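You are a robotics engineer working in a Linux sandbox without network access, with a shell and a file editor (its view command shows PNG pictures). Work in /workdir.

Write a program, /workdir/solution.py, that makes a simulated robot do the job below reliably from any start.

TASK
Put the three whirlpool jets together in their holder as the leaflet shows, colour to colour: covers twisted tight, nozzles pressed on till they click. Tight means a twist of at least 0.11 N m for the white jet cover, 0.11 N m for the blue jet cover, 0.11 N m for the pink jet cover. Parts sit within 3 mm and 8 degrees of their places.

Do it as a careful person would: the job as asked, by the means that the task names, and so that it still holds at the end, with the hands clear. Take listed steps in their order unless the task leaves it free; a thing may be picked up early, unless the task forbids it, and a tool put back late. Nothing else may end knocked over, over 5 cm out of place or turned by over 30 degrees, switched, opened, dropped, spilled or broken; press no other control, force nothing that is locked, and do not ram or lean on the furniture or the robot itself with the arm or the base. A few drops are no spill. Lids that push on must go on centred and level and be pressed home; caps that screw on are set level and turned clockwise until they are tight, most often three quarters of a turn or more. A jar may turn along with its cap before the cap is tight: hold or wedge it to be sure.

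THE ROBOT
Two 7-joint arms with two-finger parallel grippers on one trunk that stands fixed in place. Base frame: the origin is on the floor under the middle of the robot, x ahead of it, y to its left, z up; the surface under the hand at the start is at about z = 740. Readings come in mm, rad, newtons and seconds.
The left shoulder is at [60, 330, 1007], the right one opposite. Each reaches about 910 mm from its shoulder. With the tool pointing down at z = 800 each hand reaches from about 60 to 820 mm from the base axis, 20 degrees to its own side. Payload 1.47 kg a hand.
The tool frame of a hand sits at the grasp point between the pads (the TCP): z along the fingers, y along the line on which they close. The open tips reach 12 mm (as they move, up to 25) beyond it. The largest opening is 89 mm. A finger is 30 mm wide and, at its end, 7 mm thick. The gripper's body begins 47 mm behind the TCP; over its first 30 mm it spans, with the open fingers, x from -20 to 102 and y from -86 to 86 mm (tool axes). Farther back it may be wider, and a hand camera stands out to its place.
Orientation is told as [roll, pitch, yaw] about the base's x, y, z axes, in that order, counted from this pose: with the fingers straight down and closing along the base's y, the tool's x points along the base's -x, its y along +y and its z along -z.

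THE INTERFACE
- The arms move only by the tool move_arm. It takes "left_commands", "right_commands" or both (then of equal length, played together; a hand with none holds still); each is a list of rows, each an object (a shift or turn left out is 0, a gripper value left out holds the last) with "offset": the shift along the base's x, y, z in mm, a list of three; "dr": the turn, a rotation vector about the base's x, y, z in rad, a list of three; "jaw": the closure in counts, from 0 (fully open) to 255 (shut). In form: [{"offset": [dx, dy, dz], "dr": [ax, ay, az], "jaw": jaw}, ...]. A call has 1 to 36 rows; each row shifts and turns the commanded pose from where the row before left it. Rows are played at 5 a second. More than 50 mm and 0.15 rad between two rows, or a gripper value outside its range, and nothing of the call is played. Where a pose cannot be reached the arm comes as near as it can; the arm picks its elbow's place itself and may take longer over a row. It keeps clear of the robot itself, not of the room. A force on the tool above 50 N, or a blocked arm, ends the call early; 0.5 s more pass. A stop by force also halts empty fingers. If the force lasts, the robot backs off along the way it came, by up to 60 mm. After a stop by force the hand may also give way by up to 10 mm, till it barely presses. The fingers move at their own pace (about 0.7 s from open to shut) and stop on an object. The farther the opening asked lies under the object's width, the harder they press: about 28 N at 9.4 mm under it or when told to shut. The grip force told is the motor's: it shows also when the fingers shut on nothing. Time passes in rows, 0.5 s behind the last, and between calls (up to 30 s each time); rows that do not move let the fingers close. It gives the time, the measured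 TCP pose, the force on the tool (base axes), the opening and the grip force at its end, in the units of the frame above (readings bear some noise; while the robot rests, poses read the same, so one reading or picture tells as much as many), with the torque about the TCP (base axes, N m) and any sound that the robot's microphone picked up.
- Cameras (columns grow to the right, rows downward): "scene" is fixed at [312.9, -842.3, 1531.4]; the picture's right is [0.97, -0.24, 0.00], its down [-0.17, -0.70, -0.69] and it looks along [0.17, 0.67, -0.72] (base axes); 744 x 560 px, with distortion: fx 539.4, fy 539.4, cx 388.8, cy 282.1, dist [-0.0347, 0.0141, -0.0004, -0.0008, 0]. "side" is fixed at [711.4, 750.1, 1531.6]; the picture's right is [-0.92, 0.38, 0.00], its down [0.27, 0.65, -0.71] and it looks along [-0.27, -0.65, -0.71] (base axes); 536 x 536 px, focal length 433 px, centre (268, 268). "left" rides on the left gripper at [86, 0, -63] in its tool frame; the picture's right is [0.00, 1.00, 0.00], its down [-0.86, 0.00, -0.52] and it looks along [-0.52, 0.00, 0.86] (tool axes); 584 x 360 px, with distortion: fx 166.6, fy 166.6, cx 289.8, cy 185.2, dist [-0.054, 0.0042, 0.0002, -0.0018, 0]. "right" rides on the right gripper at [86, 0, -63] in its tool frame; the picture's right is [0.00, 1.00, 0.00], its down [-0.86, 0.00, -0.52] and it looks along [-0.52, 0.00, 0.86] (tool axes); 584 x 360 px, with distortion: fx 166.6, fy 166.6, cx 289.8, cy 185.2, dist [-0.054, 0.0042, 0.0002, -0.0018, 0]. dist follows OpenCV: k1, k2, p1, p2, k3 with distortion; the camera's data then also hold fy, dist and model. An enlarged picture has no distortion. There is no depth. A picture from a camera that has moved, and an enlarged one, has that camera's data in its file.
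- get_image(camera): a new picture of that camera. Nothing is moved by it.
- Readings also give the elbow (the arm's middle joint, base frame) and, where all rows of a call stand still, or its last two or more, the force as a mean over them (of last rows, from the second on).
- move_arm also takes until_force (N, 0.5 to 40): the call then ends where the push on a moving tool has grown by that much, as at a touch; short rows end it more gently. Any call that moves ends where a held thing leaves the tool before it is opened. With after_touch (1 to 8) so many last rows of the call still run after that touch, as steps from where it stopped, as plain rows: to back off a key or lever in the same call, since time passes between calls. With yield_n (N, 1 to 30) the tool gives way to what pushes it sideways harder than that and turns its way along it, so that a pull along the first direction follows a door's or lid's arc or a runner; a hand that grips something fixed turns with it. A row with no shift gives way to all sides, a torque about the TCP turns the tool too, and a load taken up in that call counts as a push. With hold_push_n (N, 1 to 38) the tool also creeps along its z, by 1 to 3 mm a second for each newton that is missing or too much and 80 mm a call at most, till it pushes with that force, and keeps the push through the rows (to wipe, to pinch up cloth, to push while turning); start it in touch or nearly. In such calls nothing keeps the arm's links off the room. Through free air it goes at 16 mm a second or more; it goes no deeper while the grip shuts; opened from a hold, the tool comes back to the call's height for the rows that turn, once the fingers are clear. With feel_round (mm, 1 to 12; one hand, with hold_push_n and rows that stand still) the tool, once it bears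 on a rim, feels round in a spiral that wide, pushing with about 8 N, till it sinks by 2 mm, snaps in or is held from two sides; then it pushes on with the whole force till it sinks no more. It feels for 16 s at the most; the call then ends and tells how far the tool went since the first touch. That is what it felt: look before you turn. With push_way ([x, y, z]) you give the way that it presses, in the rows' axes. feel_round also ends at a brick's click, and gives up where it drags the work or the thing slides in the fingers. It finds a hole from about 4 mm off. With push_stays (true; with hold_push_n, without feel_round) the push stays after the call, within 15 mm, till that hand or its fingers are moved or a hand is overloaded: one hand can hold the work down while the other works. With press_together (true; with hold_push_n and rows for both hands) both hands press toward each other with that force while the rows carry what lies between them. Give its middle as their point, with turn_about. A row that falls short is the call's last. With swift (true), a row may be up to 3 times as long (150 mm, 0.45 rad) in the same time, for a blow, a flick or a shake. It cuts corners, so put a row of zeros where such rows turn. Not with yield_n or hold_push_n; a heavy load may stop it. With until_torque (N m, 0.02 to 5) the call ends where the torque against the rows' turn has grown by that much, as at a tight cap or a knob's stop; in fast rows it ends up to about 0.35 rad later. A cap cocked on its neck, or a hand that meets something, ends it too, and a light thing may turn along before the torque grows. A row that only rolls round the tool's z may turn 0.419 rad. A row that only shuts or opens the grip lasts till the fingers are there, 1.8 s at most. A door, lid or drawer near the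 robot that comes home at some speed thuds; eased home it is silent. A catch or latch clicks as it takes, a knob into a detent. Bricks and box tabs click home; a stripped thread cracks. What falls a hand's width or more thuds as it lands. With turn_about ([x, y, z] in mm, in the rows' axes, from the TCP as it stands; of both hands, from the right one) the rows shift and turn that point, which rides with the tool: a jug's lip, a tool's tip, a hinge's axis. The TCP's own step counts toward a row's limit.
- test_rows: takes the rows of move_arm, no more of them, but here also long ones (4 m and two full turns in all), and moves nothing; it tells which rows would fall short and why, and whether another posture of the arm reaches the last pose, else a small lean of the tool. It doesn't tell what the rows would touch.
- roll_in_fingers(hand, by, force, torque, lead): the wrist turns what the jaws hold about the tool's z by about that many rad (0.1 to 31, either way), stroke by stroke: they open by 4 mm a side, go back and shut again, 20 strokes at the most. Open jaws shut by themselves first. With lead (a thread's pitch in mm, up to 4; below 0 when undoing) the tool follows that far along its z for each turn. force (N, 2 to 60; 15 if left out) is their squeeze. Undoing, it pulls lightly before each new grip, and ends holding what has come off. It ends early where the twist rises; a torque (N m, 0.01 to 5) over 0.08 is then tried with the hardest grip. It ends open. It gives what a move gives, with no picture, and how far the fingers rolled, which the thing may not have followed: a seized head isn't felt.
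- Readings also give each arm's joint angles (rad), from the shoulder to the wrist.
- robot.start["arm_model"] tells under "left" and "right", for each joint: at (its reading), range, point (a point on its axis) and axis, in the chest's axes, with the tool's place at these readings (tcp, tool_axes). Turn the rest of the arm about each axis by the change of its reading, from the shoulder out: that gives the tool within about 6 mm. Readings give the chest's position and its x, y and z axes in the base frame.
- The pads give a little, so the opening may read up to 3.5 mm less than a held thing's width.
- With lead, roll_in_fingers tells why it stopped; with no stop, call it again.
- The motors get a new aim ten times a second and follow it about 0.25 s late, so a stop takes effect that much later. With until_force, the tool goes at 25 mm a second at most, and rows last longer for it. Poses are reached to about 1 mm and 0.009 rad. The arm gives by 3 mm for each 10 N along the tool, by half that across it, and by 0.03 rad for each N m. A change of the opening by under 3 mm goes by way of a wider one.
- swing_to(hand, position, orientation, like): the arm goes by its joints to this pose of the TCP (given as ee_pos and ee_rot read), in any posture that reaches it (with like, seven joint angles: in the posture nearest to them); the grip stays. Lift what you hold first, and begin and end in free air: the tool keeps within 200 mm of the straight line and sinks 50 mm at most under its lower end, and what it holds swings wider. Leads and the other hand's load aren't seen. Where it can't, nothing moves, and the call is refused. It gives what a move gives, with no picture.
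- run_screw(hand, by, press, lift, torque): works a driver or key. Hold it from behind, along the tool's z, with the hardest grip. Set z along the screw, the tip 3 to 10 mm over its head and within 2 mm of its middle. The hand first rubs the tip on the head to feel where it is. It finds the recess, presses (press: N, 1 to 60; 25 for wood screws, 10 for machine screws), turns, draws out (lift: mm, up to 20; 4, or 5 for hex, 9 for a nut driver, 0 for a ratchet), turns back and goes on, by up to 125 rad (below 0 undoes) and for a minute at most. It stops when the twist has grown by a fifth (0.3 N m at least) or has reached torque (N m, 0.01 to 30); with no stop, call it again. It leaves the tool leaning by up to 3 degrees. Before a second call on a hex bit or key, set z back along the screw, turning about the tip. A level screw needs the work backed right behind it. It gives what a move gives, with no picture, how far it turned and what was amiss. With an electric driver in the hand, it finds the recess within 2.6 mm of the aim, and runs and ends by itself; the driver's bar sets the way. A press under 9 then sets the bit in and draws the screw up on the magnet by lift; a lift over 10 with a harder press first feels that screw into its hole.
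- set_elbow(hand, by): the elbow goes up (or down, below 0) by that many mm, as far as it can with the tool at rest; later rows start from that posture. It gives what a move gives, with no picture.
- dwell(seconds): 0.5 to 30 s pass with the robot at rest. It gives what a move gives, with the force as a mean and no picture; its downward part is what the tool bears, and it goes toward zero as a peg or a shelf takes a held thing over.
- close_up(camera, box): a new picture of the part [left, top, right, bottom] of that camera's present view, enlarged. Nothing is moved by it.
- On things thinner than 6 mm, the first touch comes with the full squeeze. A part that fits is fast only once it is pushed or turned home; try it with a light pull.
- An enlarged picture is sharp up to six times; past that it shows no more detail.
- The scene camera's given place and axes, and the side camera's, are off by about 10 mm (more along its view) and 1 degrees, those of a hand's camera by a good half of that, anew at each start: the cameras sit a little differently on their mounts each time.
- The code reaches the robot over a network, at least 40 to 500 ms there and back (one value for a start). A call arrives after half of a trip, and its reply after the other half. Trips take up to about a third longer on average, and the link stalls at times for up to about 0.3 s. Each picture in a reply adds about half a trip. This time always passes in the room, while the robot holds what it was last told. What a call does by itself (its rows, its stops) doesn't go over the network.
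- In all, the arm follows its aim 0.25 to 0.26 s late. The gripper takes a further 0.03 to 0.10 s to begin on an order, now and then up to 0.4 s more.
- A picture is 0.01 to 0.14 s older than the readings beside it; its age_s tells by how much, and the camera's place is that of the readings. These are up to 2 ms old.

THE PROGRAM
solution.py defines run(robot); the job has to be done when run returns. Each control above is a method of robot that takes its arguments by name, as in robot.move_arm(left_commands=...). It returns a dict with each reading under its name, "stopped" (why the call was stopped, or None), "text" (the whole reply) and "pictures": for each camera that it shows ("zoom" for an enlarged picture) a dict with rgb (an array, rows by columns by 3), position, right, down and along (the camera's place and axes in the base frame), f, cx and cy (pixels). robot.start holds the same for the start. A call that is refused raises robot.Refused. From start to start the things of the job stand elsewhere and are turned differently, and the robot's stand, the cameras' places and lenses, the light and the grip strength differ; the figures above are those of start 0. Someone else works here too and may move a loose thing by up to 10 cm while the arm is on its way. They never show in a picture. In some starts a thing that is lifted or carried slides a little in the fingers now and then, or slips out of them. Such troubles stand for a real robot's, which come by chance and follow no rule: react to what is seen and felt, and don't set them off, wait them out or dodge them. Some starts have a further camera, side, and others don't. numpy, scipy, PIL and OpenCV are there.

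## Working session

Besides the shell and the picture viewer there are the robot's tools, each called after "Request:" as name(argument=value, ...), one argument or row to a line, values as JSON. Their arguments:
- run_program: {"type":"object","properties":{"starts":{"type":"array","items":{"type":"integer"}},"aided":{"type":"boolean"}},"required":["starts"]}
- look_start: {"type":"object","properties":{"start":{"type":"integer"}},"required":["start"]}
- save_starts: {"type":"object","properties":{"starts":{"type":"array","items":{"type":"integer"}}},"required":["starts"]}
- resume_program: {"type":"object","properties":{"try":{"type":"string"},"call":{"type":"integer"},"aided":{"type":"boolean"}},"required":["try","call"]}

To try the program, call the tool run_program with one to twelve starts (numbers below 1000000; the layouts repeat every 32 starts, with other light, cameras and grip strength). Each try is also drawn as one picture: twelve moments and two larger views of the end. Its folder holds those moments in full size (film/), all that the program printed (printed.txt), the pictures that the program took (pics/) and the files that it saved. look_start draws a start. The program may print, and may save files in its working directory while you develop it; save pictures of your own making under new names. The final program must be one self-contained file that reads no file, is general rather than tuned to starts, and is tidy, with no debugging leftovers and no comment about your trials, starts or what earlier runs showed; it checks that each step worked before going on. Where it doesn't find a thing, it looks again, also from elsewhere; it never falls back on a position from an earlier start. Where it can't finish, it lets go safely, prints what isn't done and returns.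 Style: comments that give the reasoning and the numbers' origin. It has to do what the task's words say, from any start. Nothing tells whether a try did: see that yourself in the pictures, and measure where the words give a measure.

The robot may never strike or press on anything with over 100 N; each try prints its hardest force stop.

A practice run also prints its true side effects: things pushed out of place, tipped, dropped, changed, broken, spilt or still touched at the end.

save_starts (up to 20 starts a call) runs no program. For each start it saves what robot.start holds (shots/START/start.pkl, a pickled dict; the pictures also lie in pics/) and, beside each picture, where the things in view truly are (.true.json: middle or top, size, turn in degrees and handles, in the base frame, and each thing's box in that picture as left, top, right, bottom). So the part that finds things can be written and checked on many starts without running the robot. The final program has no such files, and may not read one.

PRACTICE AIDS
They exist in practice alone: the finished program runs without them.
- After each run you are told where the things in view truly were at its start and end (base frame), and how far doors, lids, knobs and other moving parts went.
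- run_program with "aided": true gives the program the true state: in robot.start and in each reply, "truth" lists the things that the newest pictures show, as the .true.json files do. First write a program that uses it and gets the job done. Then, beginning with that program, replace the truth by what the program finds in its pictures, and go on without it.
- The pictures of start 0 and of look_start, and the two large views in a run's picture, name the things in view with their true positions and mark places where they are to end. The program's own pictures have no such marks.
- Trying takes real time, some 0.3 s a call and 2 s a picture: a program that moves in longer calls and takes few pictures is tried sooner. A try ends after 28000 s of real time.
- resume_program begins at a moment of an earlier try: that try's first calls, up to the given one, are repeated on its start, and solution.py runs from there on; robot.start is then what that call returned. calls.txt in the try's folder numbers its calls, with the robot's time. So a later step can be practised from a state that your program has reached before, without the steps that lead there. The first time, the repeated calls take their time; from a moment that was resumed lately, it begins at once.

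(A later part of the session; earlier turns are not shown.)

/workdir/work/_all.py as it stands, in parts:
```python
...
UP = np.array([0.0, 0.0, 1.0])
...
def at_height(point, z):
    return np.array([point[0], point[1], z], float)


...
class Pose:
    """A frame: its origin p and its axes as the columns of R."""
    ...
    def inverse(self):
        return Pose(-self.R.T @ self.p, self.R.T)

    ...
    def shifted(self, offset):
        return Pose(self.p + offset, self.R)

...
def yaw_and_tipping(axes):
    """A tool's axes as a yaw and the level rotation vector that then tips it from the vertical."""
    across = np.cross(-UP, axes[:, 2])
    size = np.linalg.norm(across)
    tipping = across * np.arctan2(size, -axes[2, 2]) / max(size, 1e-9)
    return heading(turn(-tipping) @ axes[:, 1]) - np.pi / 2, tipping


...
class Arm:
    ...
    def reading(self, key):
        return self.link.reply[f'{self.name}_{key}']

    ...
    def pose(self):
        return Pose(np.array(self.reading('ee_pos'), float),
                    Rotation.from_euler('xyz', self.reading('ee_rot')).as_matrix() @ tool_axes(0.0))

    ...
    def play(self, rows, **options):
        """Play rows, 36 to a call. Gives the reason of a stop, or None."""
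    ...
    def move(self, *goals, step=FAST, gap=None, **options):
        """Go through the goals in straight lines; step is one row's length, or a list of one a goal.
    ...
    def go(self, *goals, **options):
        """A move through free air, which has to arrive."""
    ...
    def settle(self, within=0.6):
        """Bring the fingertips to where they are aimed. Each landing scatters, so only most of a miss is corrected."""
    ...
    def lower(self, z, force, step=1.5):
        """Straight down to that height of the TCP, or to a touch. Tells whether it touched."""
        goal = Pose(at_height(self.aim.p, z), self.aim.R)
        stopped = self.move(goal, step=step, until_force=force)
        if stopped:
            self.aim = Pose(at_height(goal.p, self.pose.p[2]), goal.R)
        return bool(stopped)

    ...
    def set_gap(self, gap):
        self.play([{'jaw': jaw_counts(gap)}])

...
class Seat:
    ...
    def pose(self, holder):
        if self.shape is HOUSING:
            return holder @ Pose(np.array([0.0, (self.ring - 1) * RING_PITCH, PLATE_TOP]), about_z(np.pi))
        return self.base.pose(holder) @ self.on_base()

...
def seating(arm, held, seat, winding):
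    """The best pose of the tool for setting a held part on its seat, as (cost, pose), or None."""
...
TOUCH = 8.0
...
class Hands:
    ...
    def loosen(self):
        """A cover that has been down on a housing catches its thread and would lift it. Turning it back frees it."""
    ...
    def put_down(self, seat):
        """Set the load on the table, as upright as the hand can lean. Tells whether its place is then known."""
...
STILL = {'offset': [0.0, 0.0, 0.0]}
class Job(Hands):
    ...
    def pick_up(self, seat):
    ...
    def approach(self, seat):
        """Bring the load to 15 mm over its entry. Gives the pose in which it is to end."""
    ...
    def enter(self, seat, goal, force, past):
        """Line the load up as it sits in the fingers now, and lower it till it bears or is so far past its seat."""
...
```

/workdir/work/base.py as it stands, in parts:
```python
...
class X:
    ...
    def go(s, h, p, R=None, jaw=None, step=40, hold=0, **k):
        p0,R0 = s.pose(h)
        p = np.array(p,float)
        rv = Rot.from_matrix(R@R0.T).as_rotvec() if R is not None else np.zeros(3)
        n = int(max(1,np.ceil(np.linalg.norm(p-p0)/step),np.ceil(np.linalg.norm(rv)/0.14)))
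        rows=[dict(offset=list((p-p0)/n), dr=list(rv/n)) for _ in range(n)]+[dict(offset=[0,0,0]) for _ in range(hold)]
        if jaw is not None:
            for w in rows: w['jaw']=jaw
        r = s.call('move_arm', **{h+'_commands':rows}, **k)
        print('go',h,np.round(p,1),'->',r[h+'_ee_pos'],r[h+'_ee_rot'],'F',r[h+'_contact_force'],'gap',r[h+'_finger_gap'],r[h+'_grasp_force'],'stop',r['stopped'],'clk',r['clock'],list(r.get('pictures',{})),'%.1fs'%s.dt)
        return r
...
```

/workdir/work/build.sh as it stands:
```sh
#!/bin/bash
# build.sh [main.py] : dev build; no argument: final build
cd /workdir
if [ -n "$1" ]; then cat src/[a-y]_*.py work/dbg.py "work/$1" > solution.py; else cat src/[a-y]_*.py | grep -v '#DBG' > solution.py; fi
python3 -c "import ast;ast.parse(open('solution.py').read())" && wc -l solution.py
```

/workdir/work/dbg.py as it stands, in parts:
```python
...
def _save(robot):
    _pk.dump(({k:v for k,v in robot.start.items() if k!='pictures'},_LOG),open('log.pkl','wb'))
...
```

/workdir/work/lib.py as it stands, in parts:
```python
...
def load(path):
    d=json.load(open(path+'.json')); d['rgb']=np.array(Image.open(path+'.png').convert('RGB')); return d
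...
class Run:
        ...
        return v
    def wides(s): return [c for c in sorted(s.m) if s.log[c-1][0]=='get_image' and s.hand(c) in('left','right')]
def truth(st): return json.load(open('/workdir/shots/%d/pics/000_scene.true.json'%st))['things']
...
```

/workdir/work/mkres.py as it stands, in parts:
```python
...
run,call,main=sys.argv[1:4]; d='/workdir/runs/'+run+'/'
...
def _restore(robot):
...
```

View /workdir/work/a.png

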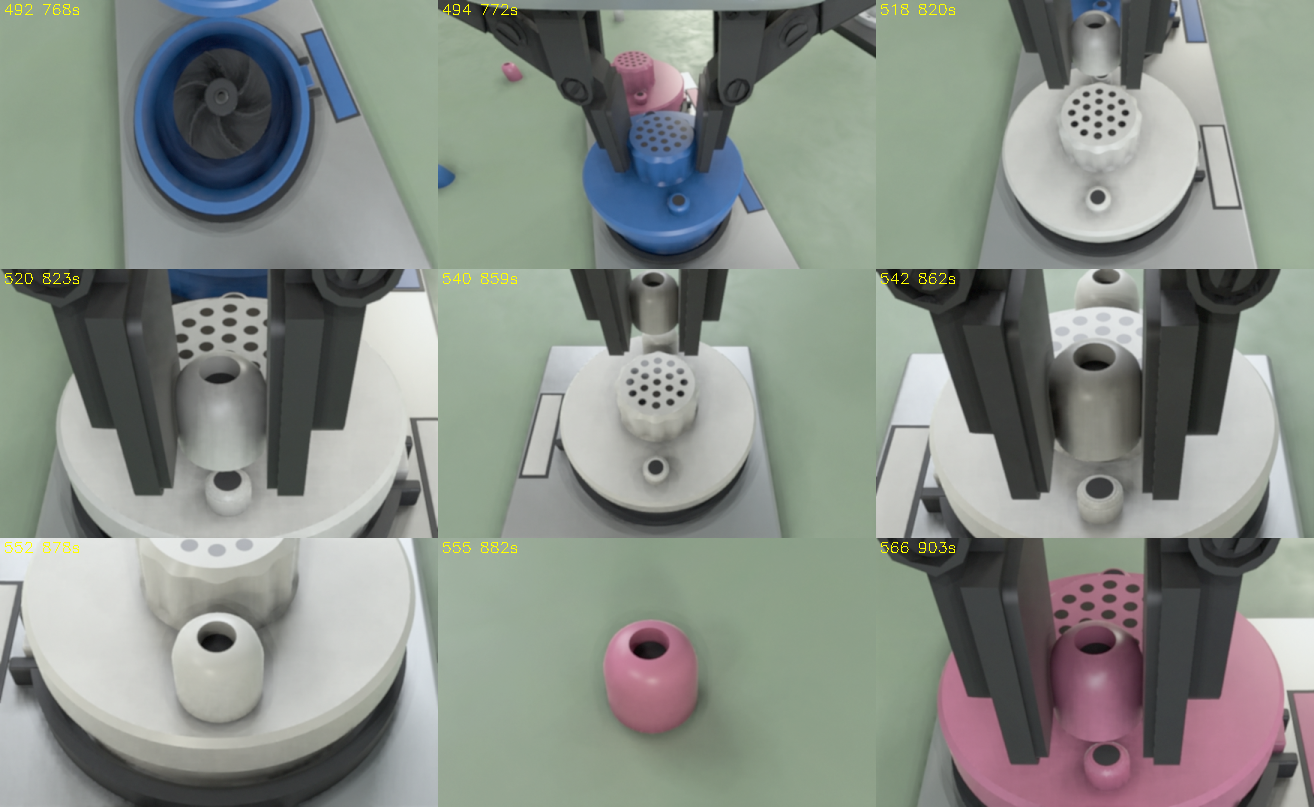

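```bash
cd /workdir && grep "=====" runs/034_start132/debug.txt | tr '\n' ';'; cat > work/m17.py <<'E'
def run(robot):
    job,rb=_restore(robot)
    def truth(tag):
        out={}
        for cam in ('scene',job.arm.name):
            r=job.link.call('get_image',camera=cam); t=r['truth']; t=t['things'] if isinstance(t,dict) else t
            for x in t:
                if x['name'].startswith('white jet'): out[x['name'][10:]]=(x.get('middle'),[v for k,v in x.items() if 'turn' in k])
        print(tag,out,'hand yaw %.1f z %.1f'%(np.degrees(yaw_and_tipping(job.arm.pose.R)[0]),job.arm.pose.p[2]),'F',job.arm.reading('contact_force'),'M',job.arm.reading('moment')[2],'gap',job.arm.gap,job.link.heard); job.link.heard=''
    try:
        seat=job.seats[0]
        while True:
            job.pick_up(seat)
            if seating(job.arm,job.arm.load.pose,seat,0.): break
            job.put_down(seat)
        arm=job.arm; goal=job.approach(seat); job.enter(seat,goal,TOUCH,3.); R0=arm.aim.R; truth('entered')
        for name,slide,feel in (('plain',0,0),('feel',0,1),('slid',5.4,0),('slid feel',0,1)):
            if slide:
                arm.set_gap(45.); arm.go(arm.aim.shifted(slide*UP),step=2.); arm.set_gap(0.); arm.lower(arm.pose.p[2]-6,TOUCH)
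            if feel:
                arm.play([STILL]*3,hold_push_n=TOUCH,feel_round=4.0); arm.aim=arm.pose; truth(name+' felt')
            arm.set_gap(0.); job.loosen(); truth(name+' loosened')
            arm.move(arm.aim.shifted(6*UP),step=3.); truth(name+' up')
            arm.move(arm.aim.shifted(8*UP),step=3.); truth(name+' up')
            arm.go(Pose(arm.aim.p,R0),step=3.); arm.go(Pose(at_height((goal@arm.load.pose.inverse()).p,arm.aim.p[2]),R0),step=1.); arm.settle()
            arm.lower(arm.pose.p[2]-20,TOUCH); truth('entered')
    finally: _save(rb)
E
python3 -c "
import json;d=json.load(open('shots/98/pics/000_scene.true.json'));print(d['things'][0])"
c=$(grep "===== cover" runs/034_start132/debug.txt | head -1 | awk '{print $NF}'); echo $c; python3 work/mkres.py 034_start132 $c m17.py
```

```text
===== housing 2 0 140;===== housing 0 0 164;===== housing 1 0 190;===== bush 2 0 212;===== bush 0 0 236;===== bush 1 0 261;===== impeller 2 0 301;===== impeller 0 0 322;===== impeller 1 0 346;===== cover 2 0 368;===== cover 0 0 391;===== cover 1 0 415;===== nozzle 2 1 439;===== nozzle 2 -1 479;===== nozzle 0 1 508;===== nozzle 0 -1 531;===== nozzle 1 1 572;===== nozzle 1 -1 596;{'name': 'white jet housing', 'centre': [693.0, 377.0, 756.0], 'size': [88.0, 97.0, 32.0], 'yaw': 51.0, 'tilt': 0, 'foot_top_z': [740.0, 772.0], 'box': [332, 222, 377, 244]}
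368
2332 solution.py
```

```bash
cd /workdir && sed -i "s/(x.get('middle'),\[v for k,v in x.items() if 'turn' in k\])/(x['centre'],x['yaw'],x['tilt'])/" work/m17.py && python3 work/mkres.py 034_start132 368 m17.py
```

```text
2332 solution.py
```

Request:
resume_program(
  try="034_start132",
  call=368,
  aided=true,
)

```text
start 132: the program ran to its end; ended at 639 s after 95 calls; force stops 0; side effects: jet cover is still touched; picture: runs/036_start132/film.png
truly, at the start (base frame, mm): white jet housing middle [567.0, 473.0, 756.0], turned 107.0 degrees; ceramic bush middle [668.0, -68.0, 744.0], turned -179.0 degrees; impeller middle [446.0, 62.0, 752.0], turned -67.0 degrees; blue jet housing middle [443.0, 333.0, 756.0], turned 107.0 degrees; ceramic bush middle [443.0, 173.0, 744.0], turned 88.0 degrees; impeller middle [655.0, 57.0, 752.0], turned -155.0 degrees; pink jet housing middle [703.0, 356.0, 756.0], turned 13.0 degrees; ceramic bush middle [782.0, 238.0, 744.0], turned 67.0 degrees; impeller middle [691.0, 220.0, 752.0], turned -167.0 degrees; white jet cover middle [647.0, -392.0, 756.0], turned 78.0 degrees; white nozzle middle [748.0, -279.0, 749.0], turned -176.0 degrees; white nozzle middle [685.0, -131.0, 749.0], turned 16.0 degrees; blue jet cover middle [483.0, -466.0, 756.0], turned 157.0 degrees; blue nozzle middle [714.0, -71.0, 749.0], turned -171.0 degrees; blue nozzle middle [688.0, -241.0, 749.0], turned -82.0 degrees; pink jet cover middle [331.0, -240.0, 756.0], turned -4.0 degrees
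truly, at the end (base frame, mm): white jet housing middle [546.0, 130.0, 769.0], turned -106.0 degrees; ceramic bush middle [551.0, -125.0, 756.0], turned -173.0 degrees; impeller middle [551.0, 127.0, 777.0], turned -63.0 degrees; blue jet housing middle [546.0, 0.0, 764.0], turned -90.0 degrees; ceramic bush middle [551.0, 129.0, 761.0], turned 65.0 degrees; impeller middle [551.0, -125.0, 772.0], turned -134.0 degrees; pink jet housing middle [546.0, -125.0, 764.0], turned -90.0 degrees; ceramic bush middle [551.0, 0.0, 756.0], turned 65.0 degrees; impeller middle [551.0, -1.0, 772.0], turned 170.0 degrees; white jet cover middle [551.0, 126.0, 791.0], turned 59.0 degrees; white nozzle middle [748.0, -279.0, 749.0], turned -176.0 degrees; white nozzle middle [685.0, -131.0, 749.0], turned 16.0 degrees; blue jet cover middle [483.0, -466.0, 756.0], turned 157.0 degrees; blue nozzle middle [714.0, -71.0, 749.0], turned -171.0 degrees; blue nozzle middle [688.0, -241.0, 749.0], turned -82.0 degrees; pink jet cover middle [331.0, -240.0, 756.0], turned -4.0 degrees
 801.0], 95.0, 0)} hand yaw -46.4 z 825.6 F [0.4, -0.2, -2.4] M 0.0 gap 37.8 
entered {'housing': ([547.0, 129.0, 770.0], -114.0, 4), 'cover': ([551.0, 125.0, 792.0], 67.0, 4)} hand yaw -74.6 z 816.1 F [-1.1, 0.1, -0.6] M 0.01 gap 37.8 
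feel felt {'housing': ([546.0, 124.0, 769.0], -109.0, 7), 'cover': ([551.0, 120.0, 791.0], 64.0, 7)} hand yaw -72.4 z 814.8 F [0.3, 1.1, 6.5] M 0.03 gap 36.9 
feel loosened {'housing': ([545.0, 123.0, 769.0], -91.0, 6), 'cover': ([550.0, 121.0, 791.0], 93.0, 6)} hand yaw -43.8 z 814.5 F [-0.2, 4.3, 5.6] M -0.16 gap 36.9 
feel up {'housing': ([545.0, 123.0, 770.0], -91.0, 6), 'cover': ([551.0, 121.0, 792.0], 93.0, 6)} hand yaw -43.6 z 816.0 F [1.9, 4.9, -1.2] M -0.04 gap 36.9 
feel up {'housing': ([544.0, 119.0, 777.0], -91.0, 6), 'cover': ([550.0, 117.0, 799.0], 93.0, 6)} hand yaw -43.7 z 822.8 F [-0.7, 0.3, -1.6] M -0.01 gap 36.9 
entered {'housing': ([546.0, 131.0, 769.0], -122.0, 6), 'cover': ([551.0, 126.0, 791.0], 61.0, 6)} hand yaw -75.1 z 814.9 F [-0.9, -0.3, -0.1] M 0.02 gap 36.9 
slid loosened {'housing': ([545.0, 128.0, 769.0], -95.0, 6), 'cover': ([551.0, 126.0, 791.0], 88.0, 6)} hand yaw -46.4 z 820.4 F [-0.8, -0.6, 0.2] M -0.02 gap 36.9 
slid up {'housing': ([544.0, 128.0, 775.0], -95.0, 6), 'cover': ([550.0, 126.0, 797.0], 88.0, 6)} hand yaw -46.4 z 825.8 F [0.1, 0.0, -2.2] M 0.01 gap 36.9 
slid up {'housing': ([545.0, 128.0, 783.0], -95.0, 6), 'cover': ([551.0, 126.0, 804.0], 88.0, 6)} hand yaw -46.4 z 834.2 F [-0.6, 0.9, -2.8] M 0.03 gap 36.9 
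entered {'housing': ([546.0, 131.0, 769.0], -124.0, 6), 'cover': ([550.0, 126.0, 791.0], 60.0, 6)} hand yaw -74.8 z 820.6 F [-1.2, -0.4, 0.3] M 0.02 gap 36.9 
slid feel felt {'housing': ([545.0, 136.0, 771.0], -105.0, 7), 'cover': ([550.0, 132.0, 792.0], 61.0, 7)} hand yaw -73.8 z 821.5 F [-4.3, -3.7, 9.6] M -0.09 gap 36.9 
slid feel loosened {'housing': ([545.0, 136.0, 771.0], -105.0, 7), 'cover': ([550.0, 132.0, 792.0], 61.0, 7)} hand yaw -73.8 z 821.5 F [-5.1, -5.0, 8.9] M -0.07 gap 36.9 
slid feel up {'housing': ([545.0, 136.0, 771.0], -105.0, 7), 'cover': ([550.0, 132.0, 792.0], 61.0, 7)} hand yaw -73.8 z 821.5 F [0.8, 0.3, 0.0] M 0.0 gap 36.9 
slid feel up {'housing': ([545.0, 136.0, 778.0], -105.0, 7), 'cover': ([549.0, 132.0, 800.0], 61.0, 7)} hand yaw -73.8 z 829.1 F [0.6, -0.7, -1.8] M 0.03 gap 36.9 
entered {'housing': ([546.0, 130.0, 769.0], -106.0, 7), 'cover': ([551.0, 126.0, 791.0], 59.0, 7)} hand yaw -75.2 z 820.0 F [-0.3, -0.7, -0.1] M -0.02 gap 36.9
```

```bash
cd /workdir && head -5 runs/036_start132/printed.txt; grep -B3 -A6 LOOSENED runs/0[12]*/debug.txt | cut -c1-210 | head -50
```

```text
entered {'housing': ([546.0, 125.0, 764.0], -91.0, 0), 'cover': ([551.0, 125.0, 786.0], 90.0, 0)} hand yaw -75.0 z 811.6 F [0.4, -0.2, 0.1] M 0.01 gap 36.6 
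plain loosened {'housing': ([546.0, 125.0, 764.0], -88.0, 0), 'cover': ([550.0, 126.0, 787.0], 95.0, 0)} hand yaw -46.6 z 811.4 F [-2.3, -1.2, 0.5] M -0.26 gap 37.8 
plain up {'housing': ([547.0, 126.0, 770.0], -88.0, 0), 'cover': ([551.0, 126.0, 792.0], 95.0, 0)} hand yaw -46.4 z 816.8 F [0.3, -0.1, -2.7] M -0.04 gap 37.8 
plain up {'housing': ([546.0, 125.0, 779.0], -88.0, 0), 'cover': ([551.0, 126.0, 801.0], 95.0, 0)} hand yaw -46.4 z 825.6 F [0.4, -0.2, -2.4] M 0.0 gap 37.8 
entered {'housing': ([547.0, 129.0, 770.0], -114.0, 4), 'cover': ([551.0, 125.0, 792.0], 67.0, 4)} hand yaw -74.6 z 816.1 F [-1.1, 0.1, -0.6] M 0.01 gap 37.8 
runs/021_start64/debug.txt-TROUBLE the cover did not come tight; it turned by 134 degrees
runs/021_start64/debug.txt-  #537 t1008 r n1  p[550.5, -49.5, 811.2] r[-0.002, -0.014, -1.307] F[-2.01, -6.39, 2.49] M0.03 gap 36.9/27 j7 -1.25 
runs/021_start64/debug.txt-  #538 t1010 r n5 {'turn_about': [-0.11189986654153472, 1.602059641958654, -0.0]} p[551.1, -49.1, 811.1] r[-0.005, -0.007, -0.805] F[-1.5, -5.0, 2.4] M-0.03 gap 36.9/28 j7 -1.71 
runs/021_start64/debug.txt:LOOSENED
runs/021_start64/debug.txt-  #539 t1012 r n9  p[551.7, -44.9, 857.1] r[0.004, -0.003, -0.8] F[-0.4, -0.8, -0.2] M0.0 gap 36.9/28 j7 -1.73 
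runs/021_start64/debug.txt-REST [371.96, -48.01, 738.66] lean/tilt/fall 0.0 0.003 0.0
runs/021_start64/debug.txt-  #540 t1016 r n13  p[374.5, -45.4, 804.9] r[0.009, 0.004, -0.588] F[-0.1, -0.6, -0.1] M0.01 gap 36.9/28 j7 -1.76 
runs/021_start64/debug.txt-  #541 t1020 r n21 {'until_force': 4.0} p[374.0, -44.9, 780.5] r[0.007, 0.002, -0.588] F[-0.7, -0.2, 0.8] M0.0 gap 36.9/28 j7 -1.72 stopped in row 20 (right hand): the force on the to
runs/021_start64/debug.txt-SET [372.51, -43.09, 738.93] 0.265
runs/021_start64/debug.txt-  #542 t1022 r n1  p[374.0, -44.8, 780.5] r[0.005, 0.002, -0.588] F[0.03, 0.06, 0.42] M0.0 gap 47.3/0 j7 -1.72 
--
runs/021_start73/debug.txt-TROUBLE the cover did not come tight; it turned by 134 degrees
runs/021_start73/debug.txt-  #457 t860 r n1  p[552.5, 127.3, 813.9] r[-0.028, 0.007, -1.315] F[-15.98, -0.69, 2.81] M-0.05 gap 37.0/28 j7 -1.07 
runs/021_start73/debug.txt-  #458 t862 r n5 {'turn_about': [-0.8146812955573068, 0.4048760480985578, -0.0]} p[553.5, 126.8, 814.9] r[-0.019, 0.021, -0.819] F[-14.9, -1.5, 5.2] M-0.05 gap 37.0/28 j7 -1.53 
runs/021_start73/debug.txt:LOOSENED
runs/021_start73/debug.txt-  #459 t865 r n9  p[563.2, 123.3, 859.9] r[0.009, 0.0, -0.82] F[1.0, -0.2, -0.1] M0.01 gap 37.0/28 j7 -1.53 
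runs/021_start73/debug.txt-REST [371.95, 127.95, 739.18] lean/tilt/fall 0.0 0.004 0.0
runs/021_start73/debug.txt-  #460 t868 r n13  p[371.5, 128.0, 805.8] r[-0.005, 0.004, -0.585] F[-0.1, 0.2, -0.9] M0.0 gap 37.0/28 j7 -1.48 
runs/021_start73/debug.txt-  #461 t873 r n21 {'until_force': 4.0} p[371.4, 128.8, 784.7] r[-0.002, -0.002, -0.583] F[0.7, -0.8, -0.2] M-0.01 gap 37.0/28 j7 -1.46 stopped in row 18 (right hand): the force on the
runs/021_start73/debug.txt-SET [371.44, 129.26, 742.78] 3.603
runs/021_start73/debug.txt-  #462 t874 r n1  p[371.8, 127.7, 785.1] r[-0.002, 0.0, -0.583] F[-0.07, -0.24, -0.29] M0.03 gap 47.2/0 j7 -1.47 
--
runs/022_start70/debug.txt-TROUBLE the cover has shifted in the fingers
runs/022_start70/debug.txt-  #331 t597 l n1  p[551.2, 175.5, 831.3] r[0.007, 0.002, -2.348] F[-0.18, -0.5, -0.55] M0.02 gap 36.8/28 j7 1.09 
runs/022_start70/debug.txt-  #332 t598 l n5 {'turn_about': [0.61409589325865, -0.9454473523332751, -0.0]} p[550.6, 174.6, 830.9] r[0.009, 0.0, -1.847] F[-0.9, -0.6, -0.6] M0.04 gap 36.8/28 j7 1.57 
runs/022_start70/debug.txt:LOOSENED
runs/022_start70/debug.txt-  #333 t601 l n9  p[550.1, 175.2, 876.4] r[0.009, 0.0, -1.848] F[-0.5, 0.4, -1.0] M0.02 gap 36.8/28 j7 1.58 
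runs/022_start70/debug.txt-REST [547.89, 335.98, 740.63] lean/tilt/fall 0.0 0.007 0.0
runs/022_start70/debug.txt-  #334 t604 l n11  p[546.8, 336.8, 811.5] r[0.003, 0.0, -1.527] F[-1.0, 0.1, -0.6] M-0.01 gap 36.8/28 j7 1.52 
runs/022_start70/debug.txt-  #335 t609 l n21 {'until_force': 4.0} p[547.8, 336.5, 786.6] r[0.001, 0.0, -1.527] F[0.0, -0.8, -1.5] M-0.03 gap 36.8/28 j7 1.51 stopped in row 20 (left hand): the force on the tool 
runs/022_start70/debug.txt-SET [548.64, 336.2, 740.34] -0.296
runs/022_start70/debug.txt-  #336 t610 l n1  p[547.8, 336.5, 786.6] r[0.001, 0.0, -1.527] F[0.18, -0.09, -0.04] M0.01 gap 47.1/0 j7 1.51 
--
runs/022_start74/debug.txt-TROUBLE the cover has shifted in the fingers
runs/022_start74/debug.txt-  #440 t737 r n1  p[550.1, -99.7, 828.8] r[0.002, -0.011, -1.327] F[0.06, 0.09, -0.29] M-0.01 gap 36.6/20 j7 -1.23 
runs/022_start74/debug.txt-  #441 t739 r n5 {'turn_about': [-0.5418460826255114, -1.8701714966860976, -0.0]} p[549.1, -99.0, 829.6] r[0.0, -0.011, -0.825] F[-0.6, -0.8, 0.1] M0.03 gap 36.6/20 j7 -1.70 
runs/022_start74/debug.txt:LOOSENED
runs/022_start74/debug.txt-  #442 t741 r n9  p[549.0, -98.8, 874.1] r[0.002, -0.011, -0.827] F[0.0, 0.3, 0.0] M0.0 gap 36.6/20 j7 -1.73 
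runs/022_start74/debug.txt-REST [372.05, 15.94, 739.2] lean/tilt/fall 0.01 0.005 0.0
runs/022_start74/debug.txt-  #443 t745 r n13  p[371.1, 17.7, 810.1] r[-0.002, -0.009, -0.434] F[0.5, 0.1, -0.5] M-0.01 gap 36.6/20 j7 -1.66 
runs/022_start74/debug.txt-  #444 t749 r n21 {'until_force': 4.0} p[371.9, 18.0, 784.6] r[-0.002, -0.009, -0.434] F[0.5, 0.1, -0.3] M0.0 gap 36.6/20 j7 -1.61 stopped in row 20 (right hand): the force on the too
runs/022_start74/debug.txt-SET [372.86, 16.28, 738.77] -0.427
runs/022_start74/debug.txt-  #445 t750 r n1  p[371.9, 18.1, 784.6] r[-0.002, -0.009, -0.434] F[-0.07, -0.12, -0.05] M0.0 gap 46.3/0 j7 -1.61 
```

```bash
cd /workdir && python3 - <<'E'
s=open('work/m17.py').read()
a=s.index("        for name,slide,feel"); b=s.index("    finally")
s=s[:a]+'''        about=lambda:((goal.p-arm.pose.p)*[1,1,0]).tolist(); y0=yaw_and_tipping(arm.pose.R)[0]
        for fwd in (0.,0.2,0.4,0.6,0.9,1.2,1.6,2.2,1.2,0.6):
            n=int(round(fwd/.1))
            if n: arm.play([{'dr':[0,0,-.1]}]*n,turn_about=about())
            yf=np.degrees(yaw_and_tipping(arm.pose.R)[0]-y0)
            st=arm.play([{'dr':[0,0,.1]}]*max(n-2,0)+[{'dr':[0,0,.03]}]*18,turn_about=about(),until_torque=.08); arm.aim=arm.pose
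            print('fwd %.0f back to %.0f'%(yf,np.degrees(yaw_and_tipping(arm.pose.R)[0]-y0)),'stopped' if st else 'free',arm.reading('moment')[2])
            if not st:
                arm.move(arm.aim.shifted(5*UP),step=2.5); truth(' up')
                arm.move(arm.aim.shifted(9*UP),step=3.)
                arm.go(Pose(at_height((goal@arm.load.pose.inverse()).p,arm.aim.p[2]),R0),step=1.); arm.settle()
                arm.lower(arm.pose.p[2]-20,TOUCH)
            else: arm.go(Pose(arm.aim.p,R0))
'''+s[b:]
open('work/m18.py','w').write(s)
E
python3 work/mkres.py 034_start132 368 m18.py
```

```text
2335 solution.py
```

Request:
resume_program(
  try="034_start132",
  call=368,
  aided=true,
)

```text
start 132: the program ran to its end; ended at 714 s after 110 calls; force stops 0; side effects: jet cover is still touched; picture: runs/037_start132/film.png
truly, at the start (base frame, mm): white jet housing middle [567.0, 473.0, 756.0], turned 107.0 degrees; ceramic bush middle [668.0, -68.0, 744.0], turned -179.0 degrees; impeller middle [446.0, 62.0, 752.0], turned -67.0 degrees; blue jet housing middle [443.0, 333.0, 756.0], turned 107.0 degrees; ceramic bush middle [443.0, 173.0, 744.0], turned 88.0 degrees; impeller middle [655.0, 57.0, 752.0], turned -155.0 degrees; pink jet housing middle [703.0, 356.0, 756.0], turned 13.0 degrees; ceramic bush middle [782.0, 238.0, 744.0], turned 67.0 degrees; impeller middle [691.0, 220.0, 752.0], turned -167.0 degrees; white jet cover middle [647.0, -392.0, 756.0], turned 78.0 degrees; white nozzle middle [748.0, -279.0, 749.0], turned -176.0 degrees; white nozzle middle [685.0, -131.0, 749.0], turned 16.0 degrees; blue jet cover middle [483.0, -466.0, 756.0], turned 157.0 degrees; blue nozzle middle [714.0, -71.0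, 749.0], turned -171.0 degrees; blue nozzle middle [688.0, -241.0, 749.0], turned -82.0 degrees; pink jet cover middle [331.0, -240.0, 756.0], turned -4.0 degrees
truly, at the end (base frame, mm): white jet housing middle [546.0, 125.0, 764.0], turned -89.0 degrees; impeller middle [551.0, 125.0, 772.0], turned -42.0 degrees; blue jet housing middle [546.0, 0.0, 764.0], turned -90.0 degrees; impeller middle [551.0, -125.0, 772.0], turned -134.0 degrees; pink jet housing middle [546.0, -125.0, 764.0], turned -90.0 degrees; impeller middle [551.0, -1.0, 772.0], turned 170.0 degrees; white jet cover middle [551.0, 125.0, 786.0], turned 90.0 degrees; white nozzle middle [748.0, -279.0, 749.0], turned -176.0 degrees; white nozzle middle [685.0, -131.0, 749.0], turned 16.0 degrees; blue jet cover middle [483.0, -466.0, 756.0], turned 157.0 degrees; blue nozzle middle [714.0, -71.0, 749.0], turned -171.0 degrees; blue nozzle middle [688.0, -241.0, 749.0], turned -82.0 degrees; pink jet cover middle [331.0, -240.0, 756.0], turned -4.0 degrees; pink nozzle middle [759.0, 27.0, 749.0], turned -49.0 degrees; pink nozzle middle [524.0, -230.0, 749.0], turned 66.0 degrees; leaflet middle [909.0, -36.0, 873.0], turned -91.0 degrees
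entered {'housing': ([546.0, 125.0, 764.0], -90.0, 0), 'cover': ([551.0, 125.0, 787.0], 90.0, 0)} hand yaw -75.0 z 811.4 F [-0.6, -0.2, -0.4] M 0.01 gap 36.9 
fwd 0 back to 5 stopped -0.08
fwd -12 back to 19 free 0.0
 up {'housing': ([546.0, 125.0, 764.0], -89.0, 0), 'cover': ([551.0, 125.0, 792.0], 109.0, 0)} hand yaw -55.7 z 816.4 F [-0.6, 0.7, -0.4] M 0.01 gap 36.9 
fwd -23 back to 20 free 0.01
 up {'housing': ([546.0, 125.0, 764.0], -89.0, 0), 'cover': ([551.0, 125.0, 791.0], 109.0, 0)} hand yaw -55.3 z 816.1 F [-0.4, 0.5, -0.2] M -0.01 gap 36.9 
fwd -35 back to 19 free 0.02
 up {'housing': ([546.0, 125.0, 764.0], -89.0, 0), 'cover': ([551.0, 126.0, 792.0], 109.0, 0)} hand yaw -55.9 z 816.5 F [-0.1, -0.2, -1.2] M 0.0 gap 36.9 
fwd -52 back to 19 free 0.0
 up {'housing': ([546.0, 125.0, 764.0], -89.0, 0), 'cover': ([551.0, 125.0, 792.0], 109.0, 0)} hand yaw -56.1 z 816.7 F [-0.6, -0.3, -0.7] M 0.01 gap 36.9 
fwd -68 back to 20 free 0.03
 up {'housing': ([546.0, 124.0, 764.0], -90.0, 0), 'cover': ([550.0, 124.0, 791.0], 109.0, 0)} hand yaw -55.3 z 816.1 F [0.4, -1.2, -0.4] M 0.02 gap 36.9 
fwd -92 back to 19 free 0.01
 up {'housing': ([546.0, 125.0, 764.0], -89.0, 0), 'cover': ([551.0, 125.0, 791.0], 109.0, 0)} hand yaw -55.6 z 815.4 F [0.4, -0.5, -0.2] M 0.0 gap 36.9 
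fwd -126 back to 19 free -0.02
 up {'housing': ([546.0, 125.0, 764.0], -89.0, 0), 'cover': ([551.0, 127.0, 791.0], 109.0, 0)} hand yaw -55.6 z 815.6 F [-0.7, 0.5, -0.7] M 0.04 gap 36.9 
fwd -69 back to 19 free 0.0
 up {'housing': ([546.0, 125.0, 764.0], -89.0, 0), 'cover': ([552.0, 126.0, 791.0], 109.0, 0)} hand yaw -55.7 z 815.5 F [0.3, 0.4, -0.8] M -0.01 gap 36.9 
fwd -35 back to 19 free 0.02
 up {'housing': ([546.0, 125.0, 764.0], -89.0, 0), 'cover': ([552.0, 125.0, 792.0], 109.0, 0)} hand yaw -56.2 z 816.3 F [0.2, 0.0, 0.0] M -0.02 gap 36.9
```

```bash
cd /workdir; cat src/i_job.py
```

```text
# ----------------------------------------------------------------------------------------------
# The hands: moving about, looking, taking hold and letting go
# ----------------------------------------------------------------------------------------------

# A touch: well above the force readings' noise of 1 N, and gentle on the parts.
TOUCH = 8.0
# The last look at a part is taken with the fingertips this high, just over the highest parts.
HOVER = 42.0
# Empty fingers close to under 1 mm; the thinnest thing that is held, the pin, is 5 thick.
EMPTY = 2.5


def upright(pose, z):
    return Pose(at_height(pose.p, z), about_z(pose.yaw))


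class Hands:
    def __init__(self, robot):
        self.link = Link(robot)
        self.arms = self.link.arms
        self.table = Table()
        self.arm = self.arms[0]     # the arm at work; the other one rests

    def safe_height(self, start, goal, gap=None):
        """The TCP's height that leaves 8 mm over everything within 12 mm of the hand and its load on this way."""
        arm = self.arm
        points = hand_points(round(arm.gap if gap is None else gap))
        if arm.load:
            # A load may slide down in the fingers, so it gets 5 more.
            points = np.vstack([points, arm.load.pose.apply(arm.load.shape.hull()) + [0.0, 0.0, 5.0]])
        heights = self.table.heights(12.0)
        flat = arm.path(*(Pose(at_height(end.p, 0.0), end.R) for end in (start, goal)), arm.wound(start), 12.0)
        return min(8.0 - min(clearance(heights, pose, points) for pose in flat), TABLE + 260.0)

    def clear_of_things(self, pose, gap):
        """The pose, raised as far as need be."""
        return Pose(at_height(pose.p, max(pose.p[2], self.safe_height(pose, pose, gap))), pose.R)

    def cross(self, goal, gap=None):
        """Up, across and down to a pose. A load is kept low, so that it has no long fall if it slips out."""
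        arm = self.arm
        z = self.safe_height(arm.aim, goal, gap)
        raised, over = (Pose(at_height(end.p, max(end.p[2], z)), end.R) for end in (arm.aim, goal))
        pace = CARRY if arm.load else FAST
        if raised.p[2] > arm.aim.p[2] + 1:
            arm.go(raised, step=pace / 2)
        arm.go(over, goal, step=(pace, pace / 2), gap=gap)
        self.check_hold()

    def untangle(self):
        """Take the hand into the open air over the table's near side, and the arm into its usual posture."""
        arm = self.arm
        open_air = np.array([450.0, arm.side * 280.0, TABLE + 240.0])
        # Even with a joint at its end, each call gains some 15.
        for _ in range(12):
            if arm.pose.p[2] < open_air[2] - 20.0:
                arm.shift((open_air[2] - arm.pose.p[2]) * UP)
        if arm.pose.p[2] < TABLE + 130.0:
            raise Trouble(f'the {arm.name} hand cannot rise')
        winding = np.clip(arm.winding, 1.0, 5.0)
        arm.shift(open_air - arm.pose.p)
        dbg('UNTANGLE', arm.reading('joint angles'))  #DBG
        for wound in (winding, 1.0, 3.0, 5.0):
            if arm.swing(Pose(open_air, tool_axes(arm.bearing(open_air) + arm.side * wound))):
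                return
        raise Trouble(f'the {arm.name} arm finds no way back to its usual posture')

    def mend_posture(self, has_arrived=False):
        """Bring the elbow back up, or the wrist back round. Tells whether the hand was moved for that.

        The elbow drifts sideways as the hand turns. From 0.7 rad on, the shoulder can flip over as
        the hand moves in or out, and then runs into its stop. The wrist can flip as the hand leans
        far, which does no harm till it leaves that place.
        """
        arm = self.arm
        stays_leaning = has_arrived and arm.aim.tilt < np.pi - 0.4
        if arm.swivel > 1.3 or (arm.is_flipped and not stays_leaning):
            self.untangle()
            return True
        if arm.swivel < 0.6 or arm.load:
            return False
        # In the swing the tool may sink by 50 and stray as far, and as it tips a finger dips by 15 more.
        z = 65.0 - clearance(self.table.heights(50.0), Pose(at_height(arm.aim.p, 0.0), arm.aim.R),
                             hand_points(FULL_GAP))
        raised = Pose(at_height(arm.aim.p, max(arm.aim.p[2], z)), arm.aim.R)
        if not arm.reaches(raised):
            return False
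        arm.go(raised)
        arm.swing(raised)
        return True

    def travel(self, goal, gap=None):
        try:
            self.mend_posture()
            self.cross(goal, gap)
            if self.mend_posture(has_arrived=True):
                self.cross(goal)
        except FellShort:
            self.untangle()
            self.cross(goal, gap)

    def rest(self, arm):
        """Beside its shoulder and 220 over the table a hand is out of the other one's way."""
        pose = Pose(np.array([340.0, arm.side * 430.0, TABLE + 220.0]), tool_axes(arm.side * 0.8))
        if not arm.is_at(pose):
            self.arm = arm
            self.travel(pose, FULL_GAP)

    def use(self, arm):
        for other in self.arms:
            if other is not arm:
                self.rest(other)
        self.arm = arm

    def hover(self, point, lean=0.0):
        """Bring the open hand to a point, or as near to it as the arm gets, with the camera looking outward."""
        arm = self.arm
        # Nearer than about 200, the arm meets the robot's own body; the camera sees that far back anyway.
        point = np.array([max(point[0], 260.0), arm.side * max(arm.side * point[1], 10.0 - OTHER_SIDE), point[2]])
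        pose = Pose(point, tool_axes(arm.bearing(point) + arm.side * 0.35, lean))
        for _ in range(60):
            if arm.reaches(pose):
                return self.travel(self.clear_of_things(pose, FULL_GAP), FULL_GAP)
            pose = pose.shifted(level(arm.bearing(point), -10.0 if arm.stretch(pose) > 400 else 10.0))
        raise Trouble(f'the {arm.name} hand cannot get over the place')

    def scan_from(self, point, lean=0.0):
        self.hover(point, lean)
        self.table.scan(self.arm)

    def survey(self, arm, shift=0.0):
        """Scan the arm's half of the table. A picture reaches from 160 before the hand to 290 past it."""
        self.use(arm)
        for x, y, lean in ((540, 140, 0.0), (370, 140, 0.0), (370, 420, 0.0), (540, 420, 0.0),
                           (720, 420, 0.25), (700, 140, 0.25)):
            self.scan_from(np.array([x + shift, arm.holder.p[1] + arm.side * (y + shift), TABLE + 205.0]), lean)

    def see(self, part, reach):
        """A new look at a part of known place. Gives it as seen, or None if it isn't within reach of there."""
        shape = part.shape
        view = self.arm.zoom(part.middle, 1.2 * shape.radius + reach + 3)
        for other in self.table.placed:
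            if other.shape is NOZZLE and apart(other.middle, part.middle) > 10:
                view.cover(other.pose.apply(NOZZLE.hull(1.0)))
        pose, share = locate(view, shape, part.pose, reach)
        dbg('SEE', shape.name, share, 'moved', pose.p - part.pose.p, 'yaw', np.degrees(wrap(pose.yaw - part.pose.yaw, shape.period or 7)), 'ring', part.ring, ring_of([view], Part(shape, pose), self.arm.label_hues))  #DBG
        if share < FITS:
            return None
        return Part(shape, pose, ring_of([view], Part(shape, pose), self.arm.label_hues), share > FITS_WELL)

    def look_round(self, centre, radius):
        """Enlarged pictures of a place from three sides."""
        self.use(min(self.arms, key=lambda arm: apart(arm.shoulder, centre) - 100.0 * (arm is self.arm)))
        views = []
        # The camera rides 86 behind the hand, so these places put it round the centre, 165 higher.
        for ahead, aside in ((-10.0, 0.0), (55.0, 55.0), (55.0, -55.0)):
            self.hover(centre + about_z(self.arm.bearing(centre)) @ [ahead, aside, 100.0])
            views.append(self.arm.zoom(centre, radius))
        return views

    def hunt(self, shape, centre, reach):
        """Look for parts of this shape that lie in any way within reach of a place, and note them."""
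        centre, found = at_height(centre, TABLE + 15.0), []
        views = self.look_round(centre, reach + shape.radius + 5.0)
        for _ in range(3):
            pose, share = find_fallen(views, shape, centre, reach, self.table)
            dbg('HUNT', shape.name, centre, reach, share)  #DBG
            if share < FITS:
                break
            part = Part(shape, pose, ring_of(views, Part(shape, pose), self.arm.label_hues), fallen=True)
            if share < FITS_WELL:
                self.table.doubtful.append((share, part))
                break
            self.table.add(part)
            found.append(part)
        return found

    def close_on(self, grasp):
        """Come down round a part and close on it. Gives its pose in the tool's frame just before."""
        arm, part, shape = grasp.arm, grasp.part, grasp.part.shape
        arm.go(Pose(at_height(grasp.pose.p - grasp.slide, arm.aim.p[2]), grasp.pose.R), step=5.0, gap=grasp.gap)
        if grasp.gap < shape.grip + PLAY:
            arm.settle()
        touched = arm.lower(grasp.pose.p[2] + 9.0, TOUCH, step=4.5)
        if not touched:
            arm.settle(1.0)
            touched = arm.lower(grasp.pose.p[2], TOUCH)
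        if touched and arm.pose.p[2] > grasp.pose.p[2] + 2.0:
            raise Trouble(f'the fingers met something on their way down to the {shape.name}')
        if touched:
            arm.move(arm.aim.shifted(1.5 * UP))
        if grasp.slide.any():
            arm.move(arm.aim.shifted(grasp.slide), step=1.0, until_force=TOUCH / 2)
        held = arm.pose.inverse() @ part.pose
        arm.set_gap(0.0)
        dbg('HELD', held.p, 'gap', arm.gap)  #DBG
        if not is_about(arm.gap, np.clip(arm.gap, least_width(part, grasp.pose), greatest_width(part))):
            if part.fallen and arm.gap < EMPTY:
                self.table.phantoms.append(part)
            raise Trouble(f'the fingers closed to {arm.gap:.0f} mm, which is not the {shape.name}')
        return held

    def grip(self, grasp):
        """Take hold of a loose part and lift it off."""
        arm, part, shape = grasp.arm, grasp.part, grasp.part.shape
        self.table.forget(part)
        held = self.close_on(grasp)
        # Closing brings the part to the middle between the fingers.
        middle = Part(shape, held).middle if part.fallen else held.p
        arm.load, arm.width = Part(shape, held.shifted([0.0, -middle[1], 0.0]), part.ring, fallen=part.fallen), arm.gap
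        self.loosen()
        arm.go(arm.aim.shifted(9.0 * UP - grasp.slide / 3), step=3.0)

    def push_out(self, part):
        """Push a part out from between two jets. Shut, the fingers are 27 thick; the covers leave 29."""
        x, y, _ = self.arm.holder.inverse().apply(part.middle)
        for arm, yaw in product(sorted(self.arms, key=lambda other: other is not self.arm), (0.0, np.pi)):
            # From 32 before the narrowest place, till the part is 50 past it, with the tips 3 over the plate.
            start, end = (arm.holder @ Pose(np.array([np.copysign(1.0, x) * along, np.copysign(RING_PITCH / 2, y),
                                                      PLATE_TOP + 3.0 + tip_depth(0.0)]), tool_axes(yaw))
                          for along in (-32.0, 25.0))
            if arm.reaches(start) and arm.reaches(end) and abs(arm.wound(start) - arm.wound(end)) < 1:
                break
        else:
            return
        self.use(arm)
        over = self.clear_of_things(start, 0.0)
        self.travel(over, 0.0)
        arm.go(over, step=5.0)
        arm.settle()
        self.table.forget(part)
        if not arm.lower(start.p[2], TOUCH, step=3.0):
            arm.settle()
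            arm.move(end, step=3.0, until_force=1.5 * TOUCH)
            arm.move(start, step=5.0, until_force=1.5 * TOUCH)
        arm.go(Pose(at_height(arm.aim.p, over.p[2]), over.R), step=5.0)

    def check_hold(self):
        arm = self.arm
        if arm.load and not is_about(arm.gap, arm.width):
            raise Trouble(f'the {arm.load.shape.name} has slipped (the gap is now {arm.gap:.0f} mm)')

    def measure_load(self):
        """See how the part sits in the fingers. One that has slid or rocked far has to be gripped anew."""
        arm, shape = self.arm, self.arm.load.shape
        self.check_hold()
        guess = arm.pose @ arm.load.pose
        view = arm.zoom(Part(shape, guess).middle, 1.2 * shape.radius + 14, with_load=True)
        pose, share = locate_held(view, arm.pose, shape, guess)
        if share < FITS:
            raise Trouble(f'the {shape.name} is not seen in the fingers as it should be')
        arm.load.pose = arm.pose.inverse() @ pose
        slid = arm.load.pose.inverse().apply(tip_depth(shape.grip) * UP)[2] - shape.tips
        dbg('SLID', slid, np.pi - arm.load.pose.tilt)  #DBG
        if slid > 4.0 or arm.load.pose.tilt < np.pi - 0.15:
            raise Trouble(f'the {shape.name} has shifted in the fingers')

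    def loosen(self):
        """A cover that has been down on a housing catches its thread and would lift it. Turning it back frees it."""
        arm = self.arm
        pose = arm.pose @ arm.load.pose
        # The cover may hang lower than it was last seen.
        if arm.load.shape is COVER and any(part.shape is HOUSING and apart(part.middle, pose.p) < 6.0
                                           and pose.p[2] - part.pose.p[2] < RIM_TOP + 12.0
                                           for part in self.table.placed):
            arm.play([{'dr': [0, 0, COVER_BACK / 5]}] * 5, turn_about=((pose.p - arm.pose.p) * [1, 1, 0]).tolist())
            arm.aim = arm.pose
            dbg('LOOSENED')  #DBG

    def let_go(self, rise):
        """Open a little, so that the fingers touch nothing else, and lift them straight off the part."""
        arm = self.arm
        arm.set_gap(arm.gap + 10.0)
        arm.load = None
        arm.go(arm.aim.shifted(12.0 * UP), arm.aim.shifted(rise * UP), step=(4.0, 10.0))

    def put_down(self, seat):
        """Set the load on the table, as upright as the hand can lean. Tells whether its place is then known."""
        arm, load = self.arm, self.arm.load
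        tool = resting_place(self.table, self.arms, arm, seat)
        dbg('REST', (tool @ load.pose).p, 'lean/tilt/fall', righting(load.shape, load.pose)[0], (tool @ load.pose).tilt, righting(load.shape, load.pose)[2])  #DBG
        try:
            self.travel(tool.shifted((25.0 if load.fallen else 14.0) * UP))
        except FellShort:
            self.table.failed.append(tool)
            raise
        arm.lower(tool.p[2] - 4.0, TOUCH / 2)
        self.check_hold()
        pose = arm.pose @ load.pose
        dbg('SET', pose.p, arm.pose.p[2] - tool.p[2])  #DBG
        if arm.pose.p[2] > tool.p[2] + 6.0 and not load.fallen:
            self.table.bare &= ~cells_within(pose.apply(load.shape.hull()))
            raise Trouble(f'the {load.shape.name} touched before it was down on the table')
        self.let_go(HOVER - load.shape.tips)
        if pose.tilt < 0.15:
            self.table.add(Part(load.shape, upright(pose, arm.holder.p[2]), load.ring))
        return pose.tilt < 0.15

    def back_off(self):
        """After a step that failed: find out whether the hand still holds its part, and lift it clear."""
        arm = self.arm
        if arm.load:
            arm.set_gap(0.0)
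            arm.load.fallen, arm.width = True, arm.gap
            if arm.gap < EMPTY:
                arm.load = None
        if arm.load:
            self.loosen()
        else:
            arm.set_gap(arm.gap + 10.0)
        arm.move(arm.aim.shifted(10.0 * UP), arm.aim.shifted(45.0 * UP), step=(3.0, 10.0))


def is_about(gap, width):
    """The pads give, so the gap may read up to 3.5 less than a part's width."""
    return -3.5 < gap - width < 2.5
```

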